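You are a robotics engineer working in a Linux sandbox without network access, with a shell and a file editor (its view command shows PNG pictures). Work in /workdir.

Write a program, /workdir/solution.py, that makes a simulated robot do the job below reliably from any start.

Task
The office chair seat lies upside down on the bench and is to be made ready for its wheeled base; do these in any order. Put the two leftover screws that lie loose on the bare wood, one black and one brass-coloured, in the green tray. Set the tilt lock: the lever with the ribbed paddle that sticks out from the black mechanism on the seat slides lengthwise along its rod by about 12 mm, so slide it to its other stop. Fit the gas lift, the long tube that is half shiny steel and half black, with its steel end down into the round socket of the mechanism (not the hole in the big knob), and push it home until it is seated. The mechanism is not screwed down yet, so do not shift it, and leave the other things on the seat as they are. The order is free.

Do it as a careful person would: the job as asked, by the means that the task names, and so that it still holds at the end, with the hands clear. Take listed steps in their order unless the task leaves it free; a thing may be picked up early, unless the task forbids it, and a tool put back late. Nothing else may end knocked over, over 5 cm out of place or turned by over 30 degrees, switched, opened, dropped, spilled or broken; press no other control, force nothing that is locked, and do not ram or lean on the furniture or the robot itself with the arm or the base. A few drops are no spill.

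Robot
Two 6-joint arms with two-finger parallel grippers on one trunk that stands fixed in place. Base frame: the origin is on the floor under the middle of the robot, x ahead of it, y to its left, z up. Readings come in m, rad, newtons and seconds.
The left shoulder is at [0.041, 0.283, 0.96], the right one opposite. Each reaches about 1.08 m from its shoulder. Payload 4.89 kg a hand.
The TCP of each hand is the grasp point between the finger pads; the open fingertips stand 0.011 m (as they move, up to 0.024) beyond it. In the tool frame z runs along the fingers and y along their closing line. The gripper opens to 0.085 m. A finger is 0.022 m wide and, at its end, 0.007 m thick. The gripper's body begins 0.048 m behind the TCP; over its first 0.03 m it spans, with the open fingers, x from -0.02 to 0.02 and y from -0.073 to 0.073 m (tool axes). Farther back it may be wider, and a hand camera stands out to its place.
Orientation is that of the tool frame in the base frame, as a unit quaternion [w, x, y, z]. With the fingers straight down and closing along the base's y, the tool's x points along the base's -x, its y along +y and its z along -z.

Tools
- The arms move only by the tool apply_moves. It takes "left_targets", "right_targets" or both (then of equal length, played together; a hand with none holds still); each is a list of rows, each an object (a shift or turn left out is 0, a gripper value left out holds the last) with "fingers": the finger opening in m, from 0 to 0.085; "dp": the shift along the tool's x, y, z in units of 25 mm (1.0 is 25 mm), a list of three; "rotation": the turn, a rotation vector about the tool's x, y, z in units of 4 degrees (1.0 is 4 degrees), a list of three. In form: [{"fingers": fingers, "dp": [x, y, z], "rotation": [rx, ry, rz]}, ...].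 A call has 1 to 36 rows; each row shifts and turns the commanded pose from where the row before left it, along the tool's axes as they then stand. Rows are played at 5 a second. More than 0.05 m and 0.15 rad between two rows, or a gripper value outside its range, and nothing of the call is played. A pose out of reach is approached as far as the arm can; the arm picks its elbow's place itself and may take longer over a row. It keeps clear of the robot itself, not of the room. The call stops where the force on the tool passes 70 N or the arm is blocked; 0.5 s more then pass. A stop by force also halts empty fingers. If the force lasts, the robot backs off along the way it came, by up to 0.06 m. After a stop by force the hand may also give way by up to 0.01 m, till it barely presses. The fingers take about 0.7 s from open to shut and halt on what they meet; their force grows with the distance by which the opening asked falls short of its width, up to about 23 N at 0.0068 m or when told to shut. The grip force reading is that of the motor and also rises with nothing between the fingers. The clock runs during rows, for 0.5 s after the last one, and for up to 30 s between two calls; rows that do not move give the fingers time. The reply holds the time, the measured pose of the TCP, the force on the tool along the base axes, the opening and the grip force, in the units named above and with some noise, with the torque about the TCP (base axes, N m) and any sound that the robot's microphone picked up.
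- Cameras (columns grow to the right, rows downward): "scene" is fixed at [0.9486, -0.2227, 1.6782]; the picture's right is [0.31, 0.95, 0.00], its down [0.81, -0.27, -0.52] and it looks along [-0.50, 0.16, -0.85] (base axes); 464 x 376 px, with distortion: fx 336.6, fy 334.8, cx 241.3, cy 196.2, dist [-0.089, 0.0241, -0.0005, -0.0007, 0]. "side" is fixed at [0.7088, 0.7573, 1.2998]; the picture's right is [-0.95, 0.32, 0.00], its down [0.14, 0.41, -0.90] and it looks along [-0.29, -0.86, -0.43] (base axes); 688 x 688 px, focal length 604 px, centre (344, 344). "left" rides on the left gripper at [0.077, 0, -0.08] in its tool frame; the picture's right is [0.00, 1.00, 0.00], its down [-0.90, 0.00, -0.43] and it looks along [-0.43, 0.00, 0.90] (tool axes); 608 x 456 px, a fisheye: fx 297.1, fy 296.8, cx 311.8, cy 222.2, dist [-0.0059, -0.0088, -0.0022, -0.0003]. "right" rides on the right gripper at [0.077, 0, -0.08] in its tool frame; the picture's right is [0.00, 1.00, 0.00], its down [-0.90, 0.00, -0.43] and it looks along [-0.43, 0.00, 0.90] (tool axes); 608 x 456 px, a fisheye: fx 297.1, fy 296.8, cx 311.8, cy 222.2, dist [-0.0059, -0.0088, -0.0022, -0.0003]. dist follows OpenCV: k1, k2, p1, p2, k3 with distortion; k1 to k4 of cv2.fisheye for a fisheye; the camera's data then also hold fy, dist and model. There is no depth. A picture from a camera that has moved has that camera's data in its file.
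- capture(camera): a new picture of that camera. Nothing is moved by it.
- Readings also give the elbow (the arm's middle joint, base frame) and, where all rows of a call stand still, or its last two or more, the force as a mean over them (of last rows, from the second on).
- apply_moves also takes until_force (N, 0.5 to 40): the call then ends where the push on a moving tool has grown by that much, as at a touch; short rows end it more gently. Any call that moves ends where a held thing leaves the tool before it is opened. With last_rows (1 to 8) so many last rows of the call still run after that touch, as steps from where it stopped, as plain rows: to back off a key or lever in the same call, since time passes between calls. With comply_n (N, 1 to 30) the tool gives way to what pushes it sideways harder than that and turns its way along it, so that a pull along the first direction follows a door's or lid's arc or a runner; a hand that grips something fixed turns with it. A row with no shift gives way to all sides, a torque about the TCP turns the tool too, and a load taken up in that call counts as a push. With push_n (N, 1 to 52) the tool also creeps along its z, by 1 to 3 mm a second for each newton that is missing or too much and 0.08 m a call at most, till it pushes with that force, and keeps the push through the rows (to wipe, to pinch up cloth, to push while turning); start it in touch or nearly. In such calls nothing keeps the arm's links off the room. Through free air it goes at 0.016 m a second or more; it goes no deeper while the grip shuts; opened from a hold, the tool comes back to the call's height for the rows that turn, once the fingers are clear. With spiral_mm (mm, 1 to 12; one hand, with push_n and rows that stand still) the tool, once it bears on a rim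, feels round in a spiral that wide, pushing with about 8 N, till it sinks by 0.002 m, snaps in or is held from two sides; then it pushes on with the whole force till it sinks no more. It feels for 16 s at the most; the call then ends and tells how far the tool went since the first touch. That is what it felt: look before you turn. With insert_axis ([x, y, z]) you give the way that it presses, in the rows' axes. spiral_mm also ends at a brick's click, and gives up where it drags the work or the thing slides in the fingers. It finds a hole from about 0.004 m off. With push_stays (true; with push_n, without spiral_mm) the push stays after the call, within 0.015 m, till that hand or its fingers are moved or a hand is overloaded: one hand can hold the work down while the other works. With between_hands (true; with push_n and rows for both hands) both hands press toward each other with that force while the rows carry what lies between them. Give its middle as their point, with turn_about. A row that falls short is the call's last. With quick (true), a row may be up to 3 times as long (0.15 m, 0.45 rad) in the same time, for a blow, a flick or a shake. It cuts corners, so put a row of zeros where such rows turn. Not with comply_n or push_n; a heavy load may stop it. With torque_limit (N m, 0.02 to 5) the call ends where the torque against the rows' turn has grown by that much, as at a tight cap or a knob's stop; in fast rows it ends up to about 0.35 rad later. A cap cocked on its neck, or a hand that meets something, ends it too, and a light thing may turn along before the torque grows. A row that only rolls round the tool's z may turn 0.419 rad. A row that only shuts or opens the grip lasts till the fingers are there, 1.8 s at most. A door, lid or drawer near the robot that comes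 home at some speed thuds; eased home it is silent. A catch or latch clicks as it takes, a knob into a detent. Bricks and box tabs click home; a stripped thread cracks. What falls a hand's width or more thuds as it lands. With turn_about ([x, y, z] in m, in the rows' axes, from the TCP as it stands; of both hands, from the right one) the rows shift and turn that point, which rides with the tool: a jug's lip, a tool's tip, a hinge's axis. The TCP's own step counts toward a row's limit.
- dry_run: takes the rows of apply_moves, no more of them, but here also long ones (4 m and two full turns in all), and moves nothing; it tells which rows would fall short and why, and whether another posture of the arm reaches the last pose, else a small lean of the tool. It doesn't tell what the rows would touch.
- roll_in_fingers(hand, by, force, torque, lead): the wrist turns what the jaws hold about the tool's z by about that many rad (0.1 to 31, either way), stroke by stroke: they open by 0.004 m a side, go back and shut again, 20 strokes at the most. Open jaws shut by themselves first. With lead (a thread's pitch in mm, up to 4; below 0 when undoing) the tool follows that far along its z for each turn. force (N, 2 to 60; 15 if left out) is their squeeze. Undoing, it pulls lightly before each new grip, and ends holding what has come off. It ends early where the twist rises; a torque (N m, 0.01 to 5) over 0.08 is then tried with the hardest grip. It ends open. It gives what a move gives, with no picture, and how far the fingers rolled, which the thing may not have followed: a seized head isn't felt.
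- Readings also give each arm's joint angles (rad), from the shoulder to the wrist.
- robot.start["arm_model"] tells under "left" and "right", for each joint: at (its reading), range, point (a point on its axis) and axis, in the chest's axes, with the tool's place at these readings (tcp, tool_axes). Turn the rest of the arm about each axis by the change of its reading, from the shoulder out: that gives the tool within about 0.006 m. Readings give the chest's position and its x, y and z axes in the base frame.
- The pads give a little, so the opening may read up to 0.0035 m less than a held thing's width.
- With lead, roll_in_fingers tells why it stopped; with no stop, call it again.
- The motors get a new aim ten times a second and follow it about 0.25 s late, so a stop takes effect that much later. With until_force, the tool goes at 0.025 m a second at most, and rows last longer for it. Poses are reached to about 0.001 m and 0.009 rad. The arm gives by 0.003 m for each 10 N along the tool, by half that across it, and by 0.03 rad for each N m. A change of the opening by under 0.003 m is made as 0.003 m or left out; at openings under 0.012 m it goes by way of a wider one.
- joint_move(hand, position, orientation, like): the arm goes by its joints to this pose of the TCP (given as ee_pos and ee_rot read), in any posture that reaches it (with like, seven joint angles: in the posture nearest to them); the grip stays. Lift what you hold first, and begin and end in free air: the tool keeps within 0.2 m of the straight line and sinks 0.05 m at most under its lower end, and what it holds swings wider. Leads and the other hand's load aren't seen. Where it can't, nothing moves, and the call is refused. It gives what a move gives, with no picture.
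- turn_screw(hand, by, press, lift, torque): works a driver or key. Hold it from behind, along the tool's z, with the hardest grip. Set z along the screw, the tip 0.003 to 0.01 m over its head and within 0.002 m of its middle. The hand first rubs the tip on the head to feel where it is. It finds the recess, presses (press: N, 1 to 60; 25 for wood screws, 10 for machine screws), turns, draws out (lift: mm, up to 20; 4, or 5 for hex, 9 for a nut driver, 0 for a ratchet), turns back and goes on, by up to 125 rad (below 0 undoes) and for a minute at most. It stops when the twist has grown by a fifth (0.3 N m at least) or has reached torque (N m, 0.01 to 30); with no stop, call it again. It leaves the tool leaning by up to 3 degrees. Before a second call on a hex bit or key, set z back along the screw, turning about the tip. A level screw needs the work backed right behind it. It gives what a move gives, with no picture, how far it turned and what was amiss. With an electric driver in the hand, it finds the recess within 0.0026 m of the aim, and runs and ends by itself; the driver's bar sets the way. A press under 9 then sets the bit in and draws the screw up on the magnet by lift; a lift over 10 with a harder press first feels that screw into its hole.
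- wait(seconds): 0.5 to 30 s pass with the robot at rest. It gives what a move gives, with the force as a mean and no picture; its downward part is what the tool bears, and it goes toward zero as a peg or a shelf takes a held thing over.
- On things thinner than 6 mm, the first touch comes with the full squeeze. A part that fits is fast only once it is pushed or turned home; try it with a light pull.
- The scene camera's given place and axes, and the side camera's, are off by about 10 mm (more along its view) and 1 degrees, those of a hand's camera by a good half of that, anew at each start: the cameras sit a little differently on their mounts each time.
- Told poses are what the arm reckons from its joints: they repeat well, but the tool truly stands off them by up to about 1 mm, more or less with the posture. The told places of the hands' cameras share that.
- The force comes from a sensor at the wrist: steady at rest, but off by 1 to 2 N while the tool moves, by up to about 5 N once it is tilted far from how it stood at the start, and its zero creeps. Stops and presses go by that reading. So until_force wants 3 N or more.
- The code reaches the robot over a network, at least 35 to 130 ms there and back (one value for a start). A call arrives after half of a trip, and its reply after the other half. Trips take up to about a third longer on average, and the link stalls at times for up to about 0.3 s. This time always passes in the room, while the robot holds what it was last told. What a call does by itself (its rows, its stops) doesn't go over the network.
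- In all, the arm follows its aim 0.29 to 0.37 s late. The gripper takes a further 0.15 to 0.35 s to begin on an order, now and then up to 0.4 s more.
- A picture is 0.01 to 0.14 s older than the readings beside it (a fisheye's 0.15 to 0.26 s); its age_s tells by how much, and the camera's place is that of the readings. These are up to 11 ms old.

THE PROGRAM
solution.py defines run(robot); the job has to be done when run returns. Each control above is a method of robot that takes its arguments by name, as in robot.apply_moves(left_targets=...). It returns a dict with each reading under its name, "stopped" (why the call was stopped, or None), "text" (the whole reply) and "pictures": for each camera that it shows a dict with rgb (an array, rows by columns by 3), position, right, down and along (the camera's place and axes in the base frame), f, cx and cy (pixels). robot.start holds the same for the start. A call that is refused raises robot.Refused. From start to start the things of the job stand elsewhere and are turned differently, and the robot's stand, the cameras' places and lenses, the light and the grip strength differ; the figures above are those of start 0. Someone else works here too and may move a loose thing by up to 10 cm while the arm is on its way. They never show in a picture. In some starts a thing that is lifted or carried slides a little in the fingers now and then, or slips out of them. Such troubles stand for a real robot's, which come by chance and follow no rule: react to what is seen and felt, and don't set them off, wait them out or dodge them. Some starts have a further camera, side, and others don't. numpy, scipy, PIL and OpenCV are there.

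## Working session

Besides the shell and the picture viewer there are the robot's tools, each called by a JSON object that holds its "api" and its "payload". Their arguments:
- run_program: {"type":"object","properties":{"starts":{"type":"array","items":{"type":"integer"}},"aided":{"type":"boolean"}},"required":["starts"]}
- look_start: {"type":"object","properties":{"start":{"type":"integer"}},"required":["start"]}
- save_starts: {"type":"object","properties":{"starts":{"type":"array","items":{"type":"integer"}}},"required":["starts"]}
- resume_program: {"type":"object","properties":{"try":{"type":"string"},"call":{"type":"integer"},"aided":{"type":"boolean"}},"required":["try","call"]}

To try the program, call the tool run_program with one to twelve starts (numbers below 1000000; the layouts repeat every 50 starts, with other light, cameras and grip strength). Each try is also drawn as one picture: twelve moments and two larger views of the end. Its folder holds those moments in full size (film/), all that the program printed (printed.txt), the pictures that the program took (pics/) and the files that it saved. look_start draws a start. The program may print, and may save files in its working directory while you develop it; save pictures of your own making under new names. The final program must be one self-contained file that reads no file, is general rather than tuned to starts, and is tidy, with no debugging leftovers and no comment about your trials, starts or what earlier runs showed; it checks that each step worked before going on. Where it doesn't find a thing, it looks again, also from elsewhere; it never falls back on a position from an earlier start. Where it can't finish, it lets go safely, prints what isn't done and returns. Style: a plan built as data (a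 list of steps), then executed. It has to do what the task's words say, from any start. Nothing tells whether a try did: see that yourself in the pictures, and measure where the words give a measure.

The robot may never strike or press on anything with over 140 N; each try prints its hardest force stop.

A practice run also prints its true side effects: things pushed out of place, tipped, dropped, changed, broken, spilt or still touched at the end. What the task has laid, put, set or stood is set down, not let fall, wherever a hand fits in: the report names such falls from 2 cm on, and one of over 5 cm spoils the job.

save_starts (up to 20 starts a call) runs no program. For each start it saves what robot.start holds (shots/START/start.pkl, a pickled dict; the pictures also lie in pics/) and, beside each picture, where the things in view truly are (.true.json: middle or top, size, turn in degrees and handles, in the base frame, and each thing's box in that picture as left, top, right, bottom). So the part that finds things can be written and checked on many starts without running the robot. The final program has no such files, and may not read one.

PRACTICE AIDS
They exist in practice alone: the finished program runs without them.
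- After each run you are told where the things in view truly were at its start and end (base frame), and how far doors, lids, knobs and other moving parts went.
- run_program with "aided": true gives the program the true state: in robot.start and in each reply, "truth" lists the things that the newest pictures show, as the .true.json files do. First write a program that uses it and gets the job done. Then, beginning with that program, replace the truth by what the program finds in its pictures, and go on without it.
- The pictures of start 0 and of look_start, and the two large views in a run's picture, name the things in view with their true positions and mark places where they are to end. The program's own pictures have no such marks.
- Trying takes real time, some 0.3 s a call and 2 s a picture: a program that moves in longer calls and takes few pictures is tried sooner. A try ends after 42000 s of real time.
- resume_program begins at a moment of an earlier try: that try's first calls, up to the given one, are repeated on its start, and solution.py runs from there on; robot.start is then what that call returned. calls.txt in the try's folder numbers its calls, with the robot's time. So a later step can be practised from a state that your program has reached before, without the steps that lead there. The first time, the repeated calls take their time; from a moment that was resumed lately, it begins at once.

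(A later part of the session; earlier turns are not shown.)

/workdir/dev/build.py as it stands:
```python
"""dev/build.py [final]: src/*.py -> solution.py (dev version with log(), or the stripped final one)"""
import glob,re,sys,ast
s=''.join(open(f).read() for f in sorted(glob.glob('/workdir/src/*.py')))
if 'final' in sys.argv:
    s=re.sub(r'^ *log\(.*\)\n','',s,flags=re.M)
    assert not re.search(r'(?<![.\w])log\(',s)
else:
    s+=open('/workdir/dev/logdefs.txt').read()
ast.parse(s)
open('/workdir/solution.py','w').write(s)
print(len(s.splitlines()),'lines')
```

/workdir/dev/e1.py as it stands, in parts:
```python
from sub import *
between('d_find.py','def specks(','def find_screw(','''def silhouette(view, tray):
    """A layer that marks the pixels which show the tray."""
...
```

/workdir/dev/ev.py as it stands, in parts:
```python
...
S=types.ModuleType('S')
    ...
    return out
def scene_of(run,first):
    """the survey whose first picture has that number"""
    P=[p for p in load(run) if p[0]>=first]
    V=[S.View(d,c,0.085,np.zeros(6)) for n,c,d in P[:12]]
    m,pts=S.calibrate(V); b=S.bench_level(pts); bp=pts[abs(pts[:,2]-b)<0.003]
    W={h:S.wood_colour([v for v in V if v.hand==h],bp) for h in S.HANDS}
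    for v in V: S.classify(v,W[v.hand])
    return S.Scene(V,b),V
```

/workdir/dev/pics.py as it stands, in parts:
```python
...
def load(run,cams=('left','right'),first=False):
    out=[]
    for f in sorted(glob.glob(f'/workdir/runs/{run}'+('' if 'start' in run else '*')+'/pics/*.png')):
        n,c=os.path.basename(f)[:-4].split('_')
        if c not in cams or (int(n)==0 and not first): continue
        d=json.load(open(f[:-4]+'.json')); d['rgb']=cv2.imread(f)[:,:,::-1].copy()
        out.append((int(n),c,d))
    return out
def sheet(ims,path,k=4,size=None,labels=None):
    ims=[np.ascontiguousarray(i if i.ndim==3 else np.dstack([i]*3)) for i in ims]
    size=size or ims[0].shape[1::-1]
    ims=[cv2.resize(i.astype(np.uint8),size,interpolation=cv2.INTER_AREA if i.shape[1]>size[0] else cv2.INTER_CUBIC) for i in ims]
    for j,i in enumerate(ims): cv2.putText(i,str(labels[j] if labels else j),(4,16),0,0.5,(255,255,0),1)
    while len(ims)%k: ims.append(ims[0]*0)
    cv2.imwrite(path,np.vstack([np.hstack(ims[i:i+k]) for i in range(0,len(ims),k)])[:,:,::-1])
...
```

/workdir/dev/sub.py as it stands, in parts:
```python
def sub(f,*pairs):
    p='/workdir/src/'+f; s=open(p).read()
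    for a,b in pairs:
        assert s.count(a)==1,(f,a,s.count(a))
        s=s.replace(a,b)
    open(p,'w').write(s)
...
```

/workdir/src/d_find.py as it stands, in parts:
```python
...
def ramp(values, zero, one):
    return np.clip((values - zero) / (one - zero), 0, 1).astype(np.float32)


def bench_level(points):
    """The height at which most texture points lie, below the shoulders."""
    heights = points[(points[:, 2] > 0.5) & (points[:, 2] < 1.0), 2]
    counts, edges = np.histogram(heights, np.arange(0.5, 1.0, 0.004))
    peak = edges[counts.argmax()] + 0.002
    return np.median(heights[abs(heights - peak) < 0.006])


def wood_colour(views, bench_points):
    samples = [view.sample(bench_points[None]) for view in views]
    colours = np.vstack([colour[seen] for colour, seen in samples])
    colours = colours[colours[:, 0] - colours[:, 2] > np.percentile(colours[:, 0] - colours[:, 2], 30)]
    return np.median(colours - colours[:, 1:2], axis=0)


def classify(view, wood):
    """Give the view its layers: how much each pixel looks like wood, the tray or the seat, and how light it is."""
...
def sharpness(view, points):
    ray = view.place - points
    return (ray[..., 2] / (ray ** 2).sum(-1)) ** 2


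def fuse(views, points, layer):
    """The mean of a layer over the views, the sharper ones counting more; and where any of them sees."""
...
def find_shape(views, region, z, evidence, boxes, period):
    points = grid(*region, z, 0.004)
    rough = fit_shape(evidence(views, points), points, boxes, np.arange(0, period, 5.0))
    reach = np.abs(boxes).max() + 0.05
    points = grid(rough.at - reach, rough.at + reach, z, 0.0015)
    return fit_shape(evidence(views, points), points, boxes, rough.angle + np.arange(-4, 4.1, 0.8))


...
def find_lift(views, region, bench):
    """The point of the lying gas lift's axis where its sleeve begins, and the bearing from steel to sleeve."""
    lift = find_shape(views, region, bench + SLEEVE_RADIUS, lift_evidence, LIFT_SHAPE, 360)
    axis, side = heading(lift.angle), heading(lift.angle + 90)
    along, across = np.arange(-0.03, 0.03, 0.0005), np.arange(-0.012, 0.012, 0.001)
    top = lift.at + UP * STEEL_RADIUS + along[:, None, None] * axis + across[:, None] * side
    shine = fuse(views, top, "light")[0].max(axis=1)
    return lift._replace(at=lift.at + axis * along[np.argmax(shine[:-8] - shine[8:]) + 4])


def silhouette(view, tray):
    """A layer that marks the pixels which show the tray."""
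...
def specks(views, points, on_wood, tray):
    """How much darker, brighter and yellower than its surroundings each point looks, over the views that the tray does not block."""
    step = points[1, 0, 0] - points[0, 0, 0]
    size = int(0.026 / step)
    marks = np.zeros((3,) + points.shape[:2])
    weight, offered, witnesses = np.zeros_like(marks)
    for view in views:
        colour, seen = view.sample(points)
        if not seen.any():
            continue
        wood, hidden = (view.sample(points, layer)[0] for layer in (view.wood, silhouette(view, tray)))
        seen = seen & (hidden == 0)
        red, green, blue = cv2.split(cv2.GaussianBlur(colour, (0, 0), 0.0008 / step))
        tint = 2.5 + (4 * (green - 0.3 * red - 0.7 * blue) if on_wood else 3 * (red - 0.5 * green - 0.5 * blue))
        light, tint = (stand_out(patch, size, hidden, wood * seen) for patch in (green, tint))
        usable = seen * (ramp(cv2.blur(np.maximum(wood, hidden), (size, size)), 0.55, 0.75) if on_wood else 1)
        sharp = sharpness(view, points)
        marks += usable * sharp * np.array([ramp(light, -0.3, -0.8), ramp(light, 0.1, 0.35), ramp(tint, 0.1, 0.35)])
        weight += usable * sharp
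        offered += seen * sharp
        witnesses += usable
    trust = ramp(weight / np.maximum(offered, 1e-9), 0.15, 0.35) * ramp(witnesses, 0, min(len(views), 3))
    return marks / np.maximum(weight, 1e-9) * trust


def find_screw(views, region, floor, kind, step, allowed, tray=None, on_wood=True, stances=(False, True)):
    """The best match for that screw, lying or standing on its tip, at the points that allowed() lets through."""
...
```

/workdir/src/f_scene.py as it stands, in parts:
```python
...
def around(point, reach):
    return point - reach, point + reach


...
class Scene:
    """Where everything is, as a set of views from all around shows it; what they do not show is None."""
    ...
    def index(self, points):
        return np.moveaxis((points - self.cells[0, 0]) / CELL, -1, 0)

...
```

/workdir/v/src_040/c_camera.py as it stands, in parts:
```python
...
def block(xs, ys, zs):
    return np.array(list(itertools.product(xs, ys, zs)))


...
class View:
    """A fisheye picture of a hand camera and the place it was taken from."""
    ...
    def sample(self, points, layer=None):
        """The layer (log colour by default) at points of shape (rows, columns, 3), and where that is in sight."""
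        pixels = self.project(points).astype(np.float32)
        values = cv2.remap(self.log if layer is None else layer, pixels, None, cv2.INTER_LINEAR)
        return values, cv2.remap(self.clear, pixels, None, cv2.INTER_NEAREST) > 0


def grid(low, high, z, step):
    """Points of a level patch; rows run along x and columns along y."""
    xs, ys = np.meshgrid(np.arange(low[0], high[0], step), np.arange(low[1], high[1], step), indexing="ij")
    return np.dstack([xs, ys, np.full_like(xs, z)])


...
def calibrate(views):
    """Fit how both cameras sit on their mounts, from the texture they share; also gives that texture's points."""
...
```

{"api": "resume_program", "payload": {"try": "040_start35", "call": 111}}

```text
start 35: the program ran to its end; ended at 655 s after 220 calls; force stops 0; side effects: spare screw was pushed out of place; picture: runs/042_start35/film.png
truly, at the start (base frame, m): extra long blackened cross-head screw middle [0.465, -0.035, 0.754], turned -90.0 degrees; green parts tray middle [0.375, -0.144, 0.762], turned 121.0 degrees; brass-coloured cross-head screw middle [0.368, -0.001, 0.764], turned 15.0 degrees; tilt housing middle [0.832, -0.053, 0.856], turned to -0.0 degrees (shut 0.0, open 14.0); scrap of clear wrapping film middle [0.616, -0.225, 0.83], its own corners [[0.596, -0.188, 0.825], [0.586, -0.256, 0.825], [0.635, -0.259, 0.825], [0.644, -0.2, 0.825]], 87% lying open; cross-head screw middle [0.665, -0.265, 0.815], turned -90.0 degrees; gas lift middle [0.535, 0.266, 0.775], turned 90.0 degrees; black screwdriver middle [0.693, -0.17, 0.838], turned -147.0 degrees; gas lift sleeve middle [0.679, 0.266, 0.775], turned to 0.0 degrees (shut 0.0, open 360.0); cross-head screw middle [0.758, 0.14, 0.815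], turned -90.0 degrees; long cross-head screw middle [0.706, -0.008, 0.829], turned -37.0 degrees; cross-head screw middle [0.704, -0.031, 0.829], turned -62.0 degrees; tilt tension knob middle [0.79, -0.046, 0.911], turned to 360.0 degrees (shut 0.0, open 1080.0); height lever middle [0.874, -0.265, 0.87], turned to -0.0 degrees (shut 0.0, open 25.0); cross-head screw middle [0.715, -0.037, 0.829], turned -77.0 degrees; cross-head screw middle [0.809, 0.063, 0.829], turned 62.0 degrees
truly, at the end (base frame, m): extra long blackened cross-head screw middle [0.364, -0.128, 0.758], turned -65.0 degrees; green parts tray middle [0.375, -0.144, 0.762], turned 121.0 degrees; brass-coloured cross-head screw middle [0.38, -0.162, 0.758], turned 80.0 degrees; tilt housing middle [0.832, -0.053, 0.856], turned to -0.0 degrees (shut 0.0, open 14.0); gas lift middle [0.534, 0.535, 0.775], turned 102.0 degrees; cross-head screw middle [0.563, 0.599, 0.758], turned 177.0 degrees; cross-head screw middle [0.542, 0.633, 0.759], turned 138.0 degrees; cross-head screw middle [0.572, 0.614, 0.759], turned -1.0 degrees; red screw tray middle [0.563, 0.64, 0.762], turned -87.0 degrees; cross-head screw middle [0.556, 0.654, 0.759], turned 95.0 degrees; cross-head screw middle [0.574, 0.643, 0.759], turned 158.0 degrees; cross-head screw middle [0.547, 0.669, 0.759], turned 111.0 degrees; gas lift sleeve middle [0.675, 0.564, 0.775], turned to 0.0 degrees (shut 0.0, open 360.0); driver bit middle [0.68, 0.632, 0.77], turned to 0.0 degrees (shut 0.0, open 360.0); washer middle [0.568, 0.731, 0.755], turned -90.0 degrees; washer middle [0.591, 0.729, 0.755], turned -90.0 degrees
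truly, parts that move: tilt housing turns from 0 (shut) to 14 (open) degrees: -0 at the start, -0 to -0 on the way, -0 at the end; gas lift sleeve turns from 0 (shut) to 360 (open) degrees: 0 at the start, 0 to 0 on the way, 0 at the end; tilt tension knob turns from 0 (shut) to 1080 (open) degrees: 360 at the start, 360 to 360 on the way, 360 at the end; height lever turns from 0 (shut) to 25 (open) degrees: -0 at the start, -0 to -0 on the way, -0 at the end; driver bit turns from 0 (shut) to 360 (open) degrees: 0 at the start, 0 to 0 on the way, 0 at the end; screw-in key slides from 0 (shut) to 3 (open) mm: -0 at the start, -0 to -0 on the way, -0 at the end; left front armrest thread slides from 0 (shut) to 0 (open) mm: -0 at the start, -0 to -0 on the way, -0 at the end; gas lift release pin slides from 0 (shut) to 7 (open) mm: -0 at the start, -0 to -0 on the way, -0 at the end
stand the gas lift in the socket: the gas lift is no longer where it was
stand the gas lift in the socket: the gas lift is no longer where it was
stand the gas lift in the socket: the gas lift is no longer where it was
stand the gas lift in the socket: the gas lift is no longer where it was
stand the gas lift in the socket: the gas lift is no longer where it was
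stand the gas lift in the socket: the gas lift is no longer where it was
stand the gas lift in the socket: the gas lift is no longer where it was
not done: stand the gas lift in the socket; push the gas lift home; slide the tilt lock; let go of the gas lift
```

```bash
cd /workdir && head -30 runs/041_start39/log.txt | cut -c1-260; echo ...; head -24 runs/042_start35/log.txt | cut -c1-260;  ls runs/042_start35/pics/*.png | xargs -n1 basename | head -30| tr '\n' ' '| sed 's/.png//g'; echo; ls runs/041_start39/pics/*.png | xargs -n1 basename | tr '\n' ' '| sed 's/.png//g'
```

```text
== put the black screw in the tray
scene 0.7503 ([0.418 -0.161 0.7753] 165.8 0.8801) ([0.5405 0.2645 0.7753] 0.8 0.7308) ([0.82 -0.0545 0.8783] -5 0.915) {black:([0.399 -0.098 0.7553] 150 False 0.6464) brass:([0.5955 0.211 0.7763] 0 True 0.8414)}
push tray (([0.4128 -0.1814 0.7878] [-0.2453 -0.9694 0 -0.9694 0.2453 0 0 0 -1]) [-0.2453 -0.9694 0])
tray ([0.417 -0.1605 0.7753] 165.8 0.8442) [-1 0.5 0]
TROUBLE Trouble no hand fitted around the black screw
== put the black screw in the tray
scene 0.7498 ([0.4085 -0.193 0.7748] 165.8 0.8797) ([0.5405 0.2645 0.7748] 0.8 0.7456) ([0.82 -0.053 0.8778] -4 0.9339) {black:([0.397 -0.0965 0.7548] 150 False 0.6499) brass:([0.595 0.211 0.7758] 0 True 0.8485)}
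close black right -30 -15 ([0.399 -0.0952 0.7548] 150 False 0.3301) [2 1.3 0]
TROUBLE Trouble the black screw is no longer where it was
== put the black screw in the tray
scene 0.7496 ([0.41 -0.193 0.7746] 165.8 0.9027) ([0.5405 0.2645 0.7746] 0.8 0.7285) ([0.82 -0.053 0.8776] -4 0.935) {black:([0.3975 -0.0965 0.7546] 150 False 0.6803) brass:([0.5955 0.211 0.7756] 0 True 0.8419)}
close black right -30 0 ([0.3981 -0.0966 0.7546] 150 False 0.4874) [0.6 -0.1 0]
stopped: stopped in row 7 (right hand): the force on the tool changed by as much as was asked; the commanded pose now lies on the row's line, as far along as the tool got 271.5 [0.4497 0.5207 1.081] [0.3979 -0.0958 0.7736] 0.0853 0.0296
touch [0.1 0.85 -1.211] [0.39 0.29 0.99]
gripped 0.0054 [0.4 0.85 -0.2109] [0.11 0.53 0.4]
release [0.3909 -0.1871 0.7807] -15 -1 4
tray ([0.4095 -0.194 0.7746] 166.6 0.5073) [-0.5 -1 0]
lowered [-0.0811 0.7699 0.2498] 0.0054
in tray black ([0.409 -0.194 0.7746] 165.8 0.9336) ([0.3918 -0.186 0.7566] 168 False 0.7665)
== put the brass screw in the tray
close brass left -90 0 ([0.5954 0.2109 0.7756] 0 True 0.9104) [-0.1 -0.1 0]
gripped 0.0116 [0.25 -0.05 -0.4109] [-0.21 0.28 0.16]
release [0.4288 -0.1878 0.7875] -90 -0.866 4
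tray ([0.408 -0.195 0.7746] 166.6 0.8968) [-1 -1 0]
stopped: stopped in row 22 (left hand): the force on the tool changed by as much as was asked; the commanded pose now lies on the row's line, as far along as the tool got 336.4 [0.4268 -0.1867 0.7923] [0.4502 -0.5204 1.08] 0.0116 0.0853
lowered [-2.065 1.087 4.811] 0.0116
in tray brass ([0.4095 -0.195 0.7746] 165.8 0.9045) ([0.4287 -0.2017 0.7566] 90 False 0.8667)
== stand the gas lift in the socket
way [0.4975 0.2639 0.9996] 0.8
lift close ([0.5405 0.265 0.7746] -8.882e-16 0.6268) [0 0.5 0] [0.5625 0.2648 0.7746]
...
== put the black screw in the tray
scene 0.751 ([0.375 -0.1435 0.776] 120.8 0.8606) ([0.5876 0.5437 0.776] 12.6 0.7156) ([0.868 -0.053 0.879] -4 0.8989) {black:None brass:None}
in tray black ([0.3755 -0.1445 0.776] 120.8 0.8903) ([0.3639 -0.1274 0.758] 30 False 0.8879)
== put the brass screw in the tray
in tray brass ([0.3745 -0.144 0.776] 120.8 0.9024) ([0.3797 -0.1612 0.758] 12 False 0.9)
== stand the gas lift in the socket
way [0.448 0.5125 1.001] -35
lift close ([0.5521 0.5378 0.776] 12.6 0.5454) [-35.51 -5.891 0] [0.6091 0.5485 0.776]
TROUBLE Trouble the gas lift is no longer where it was
== stand the gas lift in the socket
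scene 0.7502 ([0.375 -0.1435 0.7752] 120.8 0.8636) ([0.5871 0.5439 0.7752] 12.4 0.71) ([0.8695 -0.0545 0.8782] -4 0.9056) {black:None brass:None}
way [0.4474 0.5131 1] -35
lift close ([0.5629 0.5396 0.7752] 13.4 0.5462) [-24.2 -4.262 0] [0.6086 0.5486 0.7752]
TROUBLE Trouble the gas lift is no longer where it was
== stand the gas lift in the socket
scene 0.7513 ([0.375 -0.1435 0.7763] 120.8 0.853) ([0.5871 0.5434 0.7763] 12.6 0.7243) ([0.868 -0.0545 0.8793] -5 0.9043) {black:None brass:None}
way [0.4476 0.5122 1.001] -36
lift close ([0.569 0.5409 0.7763] 13.4 0.5397) [-18.09 -2.517 0] [0.6086 0.5482 0.7763]
TROUBLE Trouble the gas lift is no longer where it was
== stand the gas lift in the socket
scene 0.7509 ([0.375 -0.1435 0.7759] 120.8 0.8565) ([0.5876 0.5437 0.7759] 12.6 0.7233) ([0.868 -0.053 0.8789] -3 0.8788) {black:None brass:None}
way [0.448 0.5125 1.001] -34
lift close ([0.5794 0.5436 0.7759] 12.6 0.5462) [-8.15 -0.1101 0] [0.6091 0.5485 0.7759]
TROUBLE Trouble the gas lift is no longer where it was
138_left 139_right 141_left 142_right 145_left 146_right 148_left 149_right 151_left 152_right 155_left 156_right 158_left 159_right 161_left 162_right 166_right 168_right 170_right 172_right 178_left 181_left 182_right 184_left 185_right 188_left 189_right 191_left 192_right 194_left 
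047_left 048_right 051_left 052_right 054_left 055_right 058_left 059_right 062_left 063_right 065_left 066_right 069_left 070_right 072_left 073_right 078_right 090_left 091_right 093_left 094_right 097_left 098_right 100_left 101_right 104_left 105_right 107_left 108_right 110_left 111_right 114_left 115_right 120_right 123_left 124_right 127_left 128_right 130_left 131_right 133_left 134_right 137_left 138_right 140_left 141_right 143_left 144_right 146_left 147_right 152_right 164_right 171_right 173_right 178_left 187_left 195_left 197_left 206_left 213_left 215_left 217_left 219_left 222_right 224_right 225_left 230_left 251_right 283_right 287_right 289_right xargs: basename: terminated by signal 13
```

```bash
cd /workdir && dev/py - <<'E'
from pics import *
P=[p for p in load('042_start35') if p[0] in (178,159,158,161)]+[p for p in load('041_start39') if p[0] in (78,120,152,164)]
sheet([p[2]['rgb'] for p in P],'/workdir/v/a.png',4,(456,342),[f'{p[0]} {p[1]}' for p in P])
E
```

```text
(no output)
```

View /workdir/v/a.png

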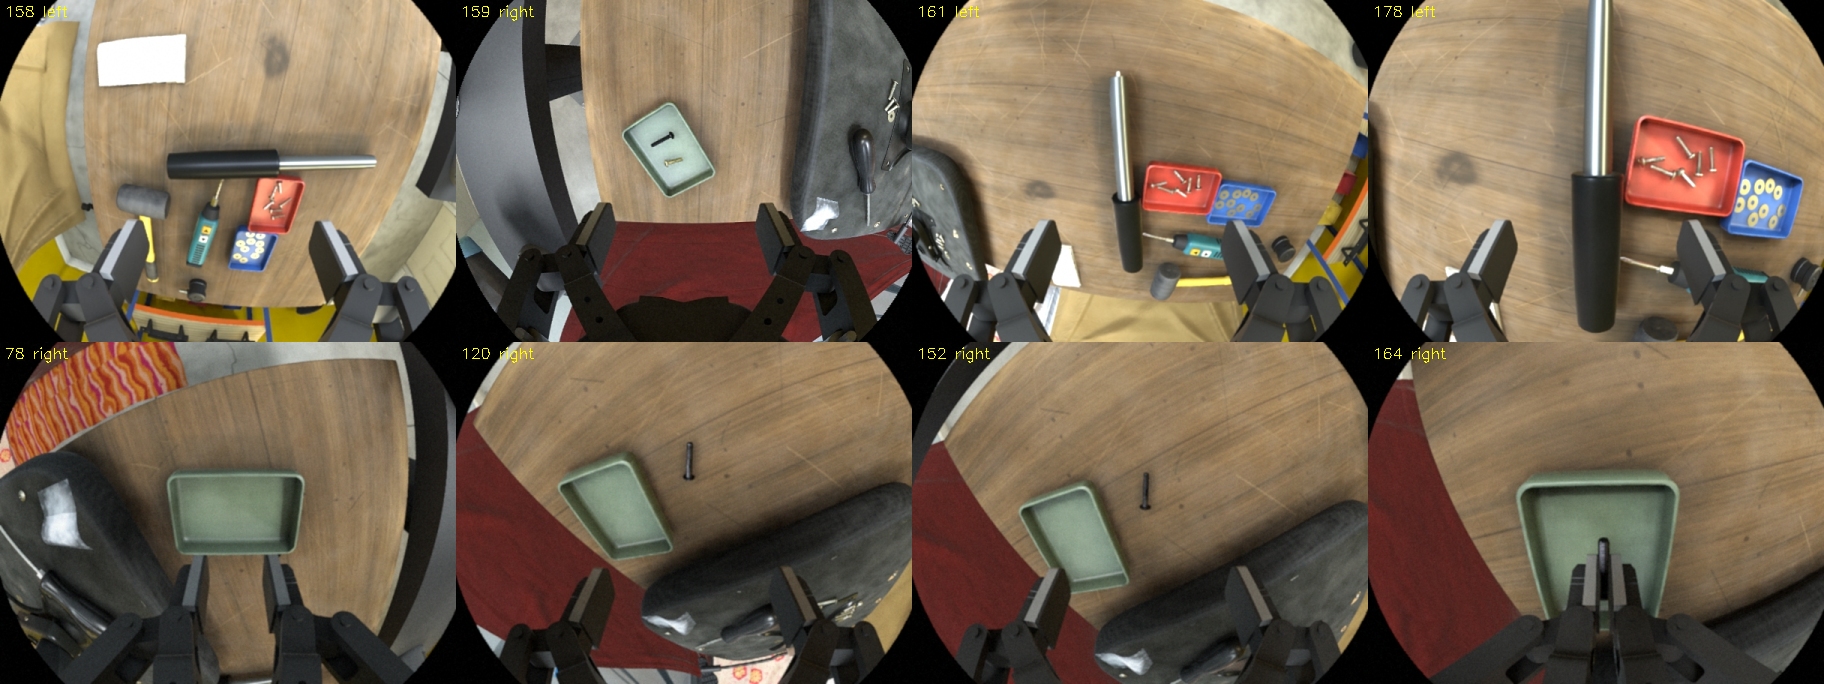

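```bash
cd /workdir && sed -i 's/def scene_of(run,first):/def scene_of(run,first,n=12):/; s/for n,c,d in P\[:12\]\]/for _,c,d in P[:n]]/' dev/ev.py && cat >> dev/ev.py <<'E'
def session(run,first,n=16):
    """scene of that survey + a function that gives later pictures as classified views"""
    P=[p for p in load(run) if p[0]>=first]
    V=[S.View(d,c,0.085,np.zeros(6)) for _,c,d in P[:n]]
    m,pts=S.calibrate(V); b=S.bench_level(pts); bp=pts[abs(pts[:,2]-b)<0.003]
    W={h:S.wood_colour([v for v in V if v.hand==h],bp) for h in S.HANDS}
    for v in V: S.classify(v,W[v.hand])
    def view(k,opening=0.085):
        _,c,d=[p for p in P if p[0]==k][0]; v=S.View(d,c,opening,m[c]); S.classify(v,W[c]); return v
    return S.Scene(V,b),V,view
def ortho(sc,V):
    col=np.zeros(sc.cells.shape); w=np.zeros(sc.cells.shape[:2])
    for v in V:
        c,seen=v.sample(sc.cells,v.rgb.astype(np.float32)); k=seen*S.sharpness(v,sc.cells)**2; col+=c*k[...,None]; w+=k
    return col/(w[...,None]+1e-9)
E
dev/py - <<'E'
from ev import *
sc,V,view=session('042_start35',1)
v=view(178)
r=S.find_shape([v],S.around(sc.lift.at,0.3),sc.bench+S.SLEEVE_RADIUS,S.lift_evidence,S.LIFT_SHAPE,360)
print(sc.lift,r,(r.at-sc.lift.at))
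votes=np.sort([np.multiply(*x.sample(sc.cells,x.wood)) for x in V],axis=0)
ims=[ortho(sc,V)*0.5+0.5*np.dstack([sc.clutter*255,sc.bare*160,sc.seat*255]),ortho(sc,V),S.fuse(V,sc.cells,'wood')[0]*255,votes[-2]*255]
sc2,V2,view2=session('041_start39',90)
for k in (120,152):
    v=view2(k); p=S.grid(*S.around(sc2.screws['black'].at,0.04),sc2.bench+0.005,0.0007)
    d=S.specks([v],p,True,sc2.tray)[0]
    ims.append(np.hstack([v.sample(p,v.rgb)[0],np.dstack([d*255]*3)]))
sheet(ims,'/workdir/v/a.png',2,(650,480))
E
```

```text
Thing(at=array([0.5876, 0.5437, 0.776 ]), angle=np.float64(12.6), score=np.float32(0.7156114)) Thing(at=array([0.5516, 0.5377, 0.776 ]), angle=np.float64(12.6), score=np.float32(0.5454039)) [-0.036 -0.006  0.   ]
```

View /workdir/v/a.png

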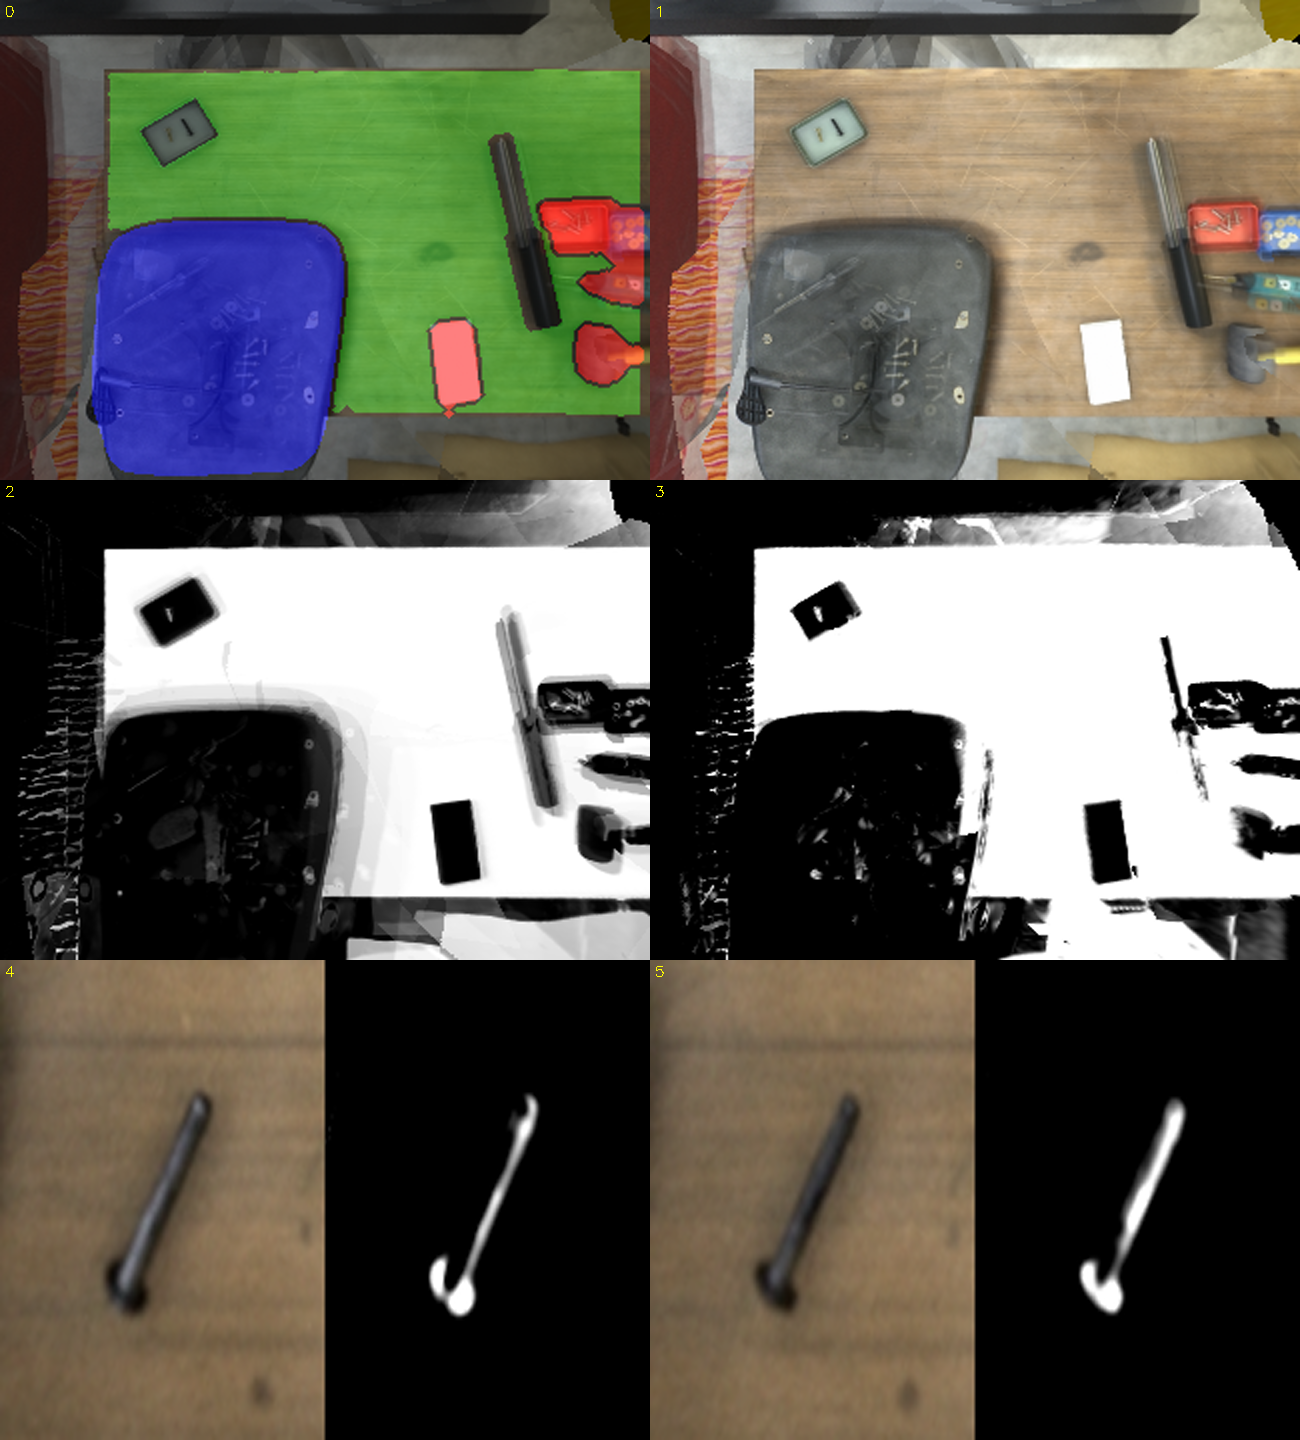

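```bash
cd /workdir && cat > dev/e5.py <<'E'
from sub import *
sub('d_find.py',('along, across = np.arange(-0.03, 0.03, 0.0005)','along, across = np.arange(-0.07, 0.07, 0.0005)'),
('''        wood, hidden = (view.sample(points, layer)[0] for layer in (view.wood, silhouette(view, tray)))
''','''        wood, dull, hidden = (view.sample(points, layer)[0] for layer in (view.wood, view.dull, silhouette(view, tray)))
'''),
('''        marks += usable * sharp * np.array([ramp(light, -0.3, -0.8), ramp''','''        dark = np.maximum(ramp(light, -0.3, -0.8), dull * on_wood)
        marks += usable * sharp * np.array([dark, ramp'''),
('How much darker, brighter and yellower than its surroundings each point looks, over the views that the tray does not block.','How much blacker, brighter and yellower than its surroundings each point looks, over the views that the tray does not block.'))
E
dev/py dev/e5.py && dev/py - <<'E'
from ev import *
sc,V,view=session('042_start35',1)
print(sc.lift,sc.screws)
L=[n for n,c,d in load('042_start35') if c=='left']
for k in [178]+[L[L.index(178)+9*i] for i in range(1,7)]:
    r=S.find_lift([view(k)],S.around(sc.lift.at,0.3),sc.bench); print(k,(r.at-sc.lift.at)*1000,r.angle,r.score)
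sc2,V2,view2=session('041_start39',90); print(sc2.screws,sc2.lift)
for k in (120,152):
    s=S.find_screw([view2(k)],S.around(sc2.screws['black'].at,0.04),sc2.bench,'black',0.0007,sc2.is_bare,sc2.tray,stances=[False]); print(s)
E
timeout 400 dev/py dev/t3.py 040 | cut -c1-190
```

```text
Thing(at=array([0.5876, 0.5437, 0.776 ]), angle=np.float64(12.6), score=np.float32(0.7156114)) {'black': None, 'brass': None}
178 [0.1089 2.0713 0.    ] 12.6 0.5454039
211 [0.0744 1.8794 0.    ] 13.399999999999999 0.53799605
244 [-0.379   1.9622  0.    ] 12.6 0.544784
276 [0.145  1.7441 0.    ] 12.6 0.5447194
308 [-0.0754  1.654   0.    ] 13.399999999999999 0.5399072
340 [0.1089 2.0713 0.    ] 12.6 0.54876626
371 [0.0728 2.3985 0.    ] 12.6 0.53513956
{'black': Screw(at=array([ 0.397 , -0.0965,  0.7547]), angle=np.float64(150.0), upright=False, score=np.float32(0.7145793)), 'brass': Screw(at=array([0.595 , 0.211 , 0.7757]), angle=0, upright=True, score=np.float32(0.84670967))} Thing(at=array([0.5405, 0.2645, 0.7747]), angle=np.float64(0.7999999999999989), score=np.float32(0.7450594))
Screw(at=array([ 0.3976, -0.0973,  0.7547]), angle=np.float64(150.0), upright=False, score=np.float32(0.8002532))
Screw(at=array([ 0.3976, -0.0973,  0.7547]), angle=np.float64(150.0), upright=False, score=np.float32(0.80123323))
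040_start39 46 | black [ 0.398 -0.096] L 0.61 next 0.40U [0.21 0.17] | brass [0.596 0.212] U 0.83 next 0.24U [0.39 0.3 ] | lift [0.541 0.265] 0.77
040_start35 1 | black [ 0.464 -0.034] L 0.75 next 0.21U [0.26 0.26] | brass [ 0.368 -0.001] U 0.66 next 0.21U [0.75 0.42] | lift [0.589 0.265] 0.76
040_start36 1 | black [0.465 0.016] L 0.77 next 0.22U [0.26 0.27] | brass [0.492 0.145] U 0.75 next 0.28L [0.74 0.24] | lift [0.591 0.315] 0.74
040_start37 1 | black [ 0.515 -0.084] L 0.71 next 0.18U [ 0.45 -0.3 ] TRAY | brass [ 0.302 -0.048] U 0.44 next 0.20U [0.73 0.52] | lift [0.64  0.215] 0.78
040_start38 1 | black [ 0.465 -0.085] L 0.76 next 0.23U [0.25 0.21] | brass [ 0.529 -0.025] U 0.76 next 0.19U [0.75 0.38] | lift [0.59  0.215] 0.77
040_start39 1 | black [ 0.415 -0.034] L 0.74 next 0.32U [0.21 0.05] | brass [0.595 0.212] U 0.84 next 0.23U [0.93 0.45] | lift [0.541 0.264] 0.75
040_start40 1 | black [ 0.465 -0.033] L 0.72 next 0.25U [0.25 0.21] | brass [0.339 0.192] U 0.71 next 0.20U [0.76 0.36] | lift [0.59  0.265] 0.77
040_start41 1 | black [ 0.465 -0.035] L 0.76 next 0.27U [0.25 0.21] | brass [0.313 0.031] U 0.69 next 0.23U [0.75 0.43] | lift [0.59  0.265] 0.77
040_start42 1 | black [ 0.464 -0.084] L 0.75 next 0.28U [0.25 0.21] | brass [ 0.284 -0.063] U 0.56 next 0.22U [0.75 0.38] | lift [0.589 0.215] 0.76
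040_start43 1 | black [ 0.515 -0.034] L 0.70 next 0.16U [1.01 0.26] | brass [0.373 0.143] U 0.74 next 0.18L [ 0.51 -0.04] OTHER | lift [0.641 0.266] 0.79
040_start44 1 | black [ 0.416 -0.034] L 0.79 next 0.20U [0.21 0.19] | brass [0.53  0.212] U 0.81 next 0.21U [0.72 0.36] | lift [0.541 0.264] 0.76
040_start45 1 | black [0.416 0.016] L 0.71 next 0.21U [0.21 0.19] | brass [0.393 0.205] U 0.74 next 0.39L [0.2  0.05] TRAY | lift [0.54  0.315] 0.76
040_start46 1 | black [ 0.466 -0.034] L 0.78 next 0.26U [0.25 0.21] | brass [0.402 0.014] U 0.68 next 0.22U [0.75 0.43] | lift [0.591 0.264] 0.77
```

```bash
cd /workdir && python3 dev/build.py
```

```text
1430 lines
```

{"api": "resume_program", "payload": {"try": "040_start35", "call": 111}}

```text
start 35: the program ran to its end; ended at 453 s after 118 calls; force stops 0; side effects: screw tray tipped; screw tray was pushed out of place; spare screw was pushed out of place; spare screw was pushed out of place; spare screw was pushed out of place; spare screw was pushed out of place; picture: runs/043_start35/film.png
truly, at the start (base frame, m): extra long blackened cross-head screw middle [0.465, -0.035, 0.754], turned -90.0 degrees; green parts tray middle [0.375, -0.144, 0.762], turned 121.0 degrees; brass-coloured cross-head screw middle [0.368, -0.001, 0.764], turned 15.0 degrees; tilt housing middle [0.832, -0.053, 0.856], turned to -0.0 degrees (shut 0.0, open 14.0); scrap of clear wrapping film middle [0.616, -0.225, 0.83], its own corners [[0.596, -0.188, 0.825], [0.586, -0.256, 0.825], [0.635, -0.259, 0.825], [0.644, -0.2, 0.825]], 87% lying open; cross-head screw middle [0.665, -0.265, 0.815], turned -90.0 degrees; gas lift middle [0.535, 0.266, 0.775], turned 90.0 degrees; black screwdriver middle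 [0.693, -0.17, 0.838], turned -147.0 degrees; gas lift sleeve middle [0.679, 0.266, 0.775], turned to 0.0 degrees (shut 0.0, open 360.0); cross-head screw middle [0.758, 0.14, 0.815], turned -90.0 degrees; long cross-head screw middle [0.706, -0.008, 0.829], turned -37.0 degrees; cross-head screw middle [0.704, -0.031, 0.829], turned -62.0 degrees; tilt tension knob middle [0.79, -0.046, 0.911], turned to 360.0 degrees (shut 0.0, open 1080.0); height lever middle [0.874, -0.265, 0.87], turned to -0.0 degrees (shut 0.0, open 25.0); cross-head screw middle [0.715, -0.037, 0.829], turned -77.0 degrees; cross-head screw middle [0.809, 0.063, 0.829], turned 62.0 degrees
truly, at the end (base frame, m): extra long blackened cross-head screw middle [0.364, -0.128, 0.758], turned -65.0 degrees; green parts tray middle [0.375, -0.144, 0.762], turned 121.0 degrees; brass-coloured cross-head screw middle [0.38, -0.162, 0.758], turned 80.0 degrees; tilt lock slide of the height lever middle [0.892, 0.003, 0.861], slid to 0.012 (shut 0.0, open 0.012); tilt housing middle [0.832, -0.052, 0.856], turned to -0.0 degrees (shut 0.0, open 14.0); scrap of clear wrapping film middle [0.617, -0.226, 0.83], its own corners [[0.596, -0.189, 0.825], [0.587, -0.258, 0.825], [0.637, -0.26, 0.825], [0.645, -0.202, 0.825]], 86% lying open; red screw tray middle [0.7, 0.299, 0.815], turned -17.0 degrees
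truly, parts that move: tilt housing turns from 0 (shut) to 14 (open) degrees: -0 at the start, -0 to -0 on the way, -0 at the end; gas lift sleeve turns from 0 (shut) to 360 (open) degrees: 0 at the start, -0.3 to 0 on the way, -0.3 at the end; tilt tension knob turns from 0 (shut) to 1080 (open) degrees: 360 at the start, 360 to 360 on the way, 360 at the end; height lever turns from 0 (shut) to 25 (open) degrees: -0 at the start, -0 to -0 on the way, -0 at the end; left front armrest thread slides from 0 (shut) to 0 (open) mm: -0 at the start, -0 to -0 on the way, -0 at the end; gas lift release pin slides from 0 (shut) to 7 (open) mm: -0 at the start, -0 to -0 on the way, -0 at the end; right bench drawer slides from 0 (shut) to 330 (open) mm: 0 at the start, 0 to 0 on the way, 0 at the end; tilt lock slide of the height lever slides from 0 (shut) to 12 (open) mm: 0 at the start, 0 to 12 on the way, 12 at the end
all done
```

```bash
cd /workdir && head -50 runs/043_start35/log.txt | cut -c1-250
```

```text
== put the black screw in the tray
scene 0.751 ([0.375 -0.1435 0.776] 120.8 0.8593) ([0.5871 0.5436 0.776] 12.6 0.7196) ([0.868 -0.053 0.879] -4 0.9012) {black:None brass:None}
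in tray black ([0.3755 -0.1445 0.776] 120.8 0.8921) ([0.3639 -0.1274 0.758] 30 False 0.8781)
== put the brass screw in the tray
in tray brass ([0.376 -0.1455 0.776] 120.8 0.9022) ([0.3805 -0.1613 0.758] 12 False 0.8922)
== stand the gas lift in the socket
way [0.4475 0.5124 1.001] -35
lift close ([0.5877 0.5453 0.776] 13.4 0.5495) [0.6016 1.648 0] [0.6086 0.5484 0.776]
held -0.0015 0.5035
held 0.0035 0.7575
held 0.001 0.702
held 0.002 0.7121
held 0.001 0.6931
tube [1.338 -1.986 3] [0.0004 0.0026 1] 0.4414 (([-0.8 -2.4 0] 0.8094) ([2 -3.2 0] 0.788))
socket [0.8704 -0.0533 0.879] tip [0.8703 -0.0548 0.9266]
miss [0.1216 0.5804 -4.301]
miss [-0.5784 0.2804 0.3988]
miss [0.3216 0.0804 -0.2012]
miss [0.3216 0.0804 -0.2012]
stopped: stopped in row 22 (left hand): the force on the tool changed by as much as was asked; the commanded pose now lies on the row's line, as far along as the tool got 350.5 [0.8677 -0.0506 1.068] [0.8546 -0.1539 1.03] 0.0532 0.0853
held -0.0005 0.7246
entered [0 0 0] [0.3224 -0.2478 -32.87] 3.11
== push the gas lift home
heard: snap
steel 0.0276 [-5.25 -0.37 1.45] [-0.28 -0.83 1.01]
press -0.002204 -0.19 0.03159
press -0.003 -9.19 0.0315
press -0.002204 -13.37 0.03141
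pulled -13.37 0.03141
press 0.003 -10.21 0.03141
press 0.003 -3.47 0.0314
press 0.001388 3.17 0.0315
press -0.001268 2.21 0.0315
press -0.000884 1.41 0.0315
== slide the tilt lock
lever ([0.8669 -0.2559 0.8667] 84.26 0.4058) [0.1767 -5.817 0.1977]
press 0.003 3.32 0.0315
press 0.003 8.35 0.03158
press 0.00266 13.18 0.03165
press 0.000728 13.43 0.03165
press 0.000628 15.13 0.03184
rod 0.0076 [-0.7048 -0.2744 0.6946] [0.79 -0.16 0.07]
slide 0.1 2.3 [-1.8 -2.16 1.53] [1.52 -1.21 10.75]
slide 0.3 5.5 [-2.56 -5.33 1.78] [1.44 -0.99 10.6]
slide 0.4 5.7 [-2.55 -5.52 1.72] [1.4 -1 10.5]
slide 3.1 4.3 [-2.03 -4.14 1.65] [1.37 -1.09 10.43]
slide 4 3.4 [-1.71 -3.24 1.51] [1.33 -1.02 10.37]
slide 5.5 3.3 [-1.66 -3.22 1.39] [1.29 -1 10.27]
slide 5.7 3 [-1.5 -2.88 1.41] [1.27 -1.01 10.19]
slide 6.9 3.1 [-1.28 -3.04 1.53] [1.22 -0.98 10.11]
```

```bash
cd /workdir && grep -h "stopped in row" runs/0[34]*_start*/log.txt | grep "left hand" | awk '{print $(NF-1)}' | awk '$1>0.04 && $1<0.06' | sort | uniq -c; dev/py - <<'E'
from pics import *
P=[p for p in load('043_start35') if p[1]=='left' and p[0]>170][:6]
sheet([p[2]['rgb'] for p in P],'/workdir/v/a.png',3,(456,342),[f'{p[0]} {p[1]}' for p in P])
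E
```

```text
      5 0.0503
     23 0.0504
     11 0.0505
      1 0.0532
```

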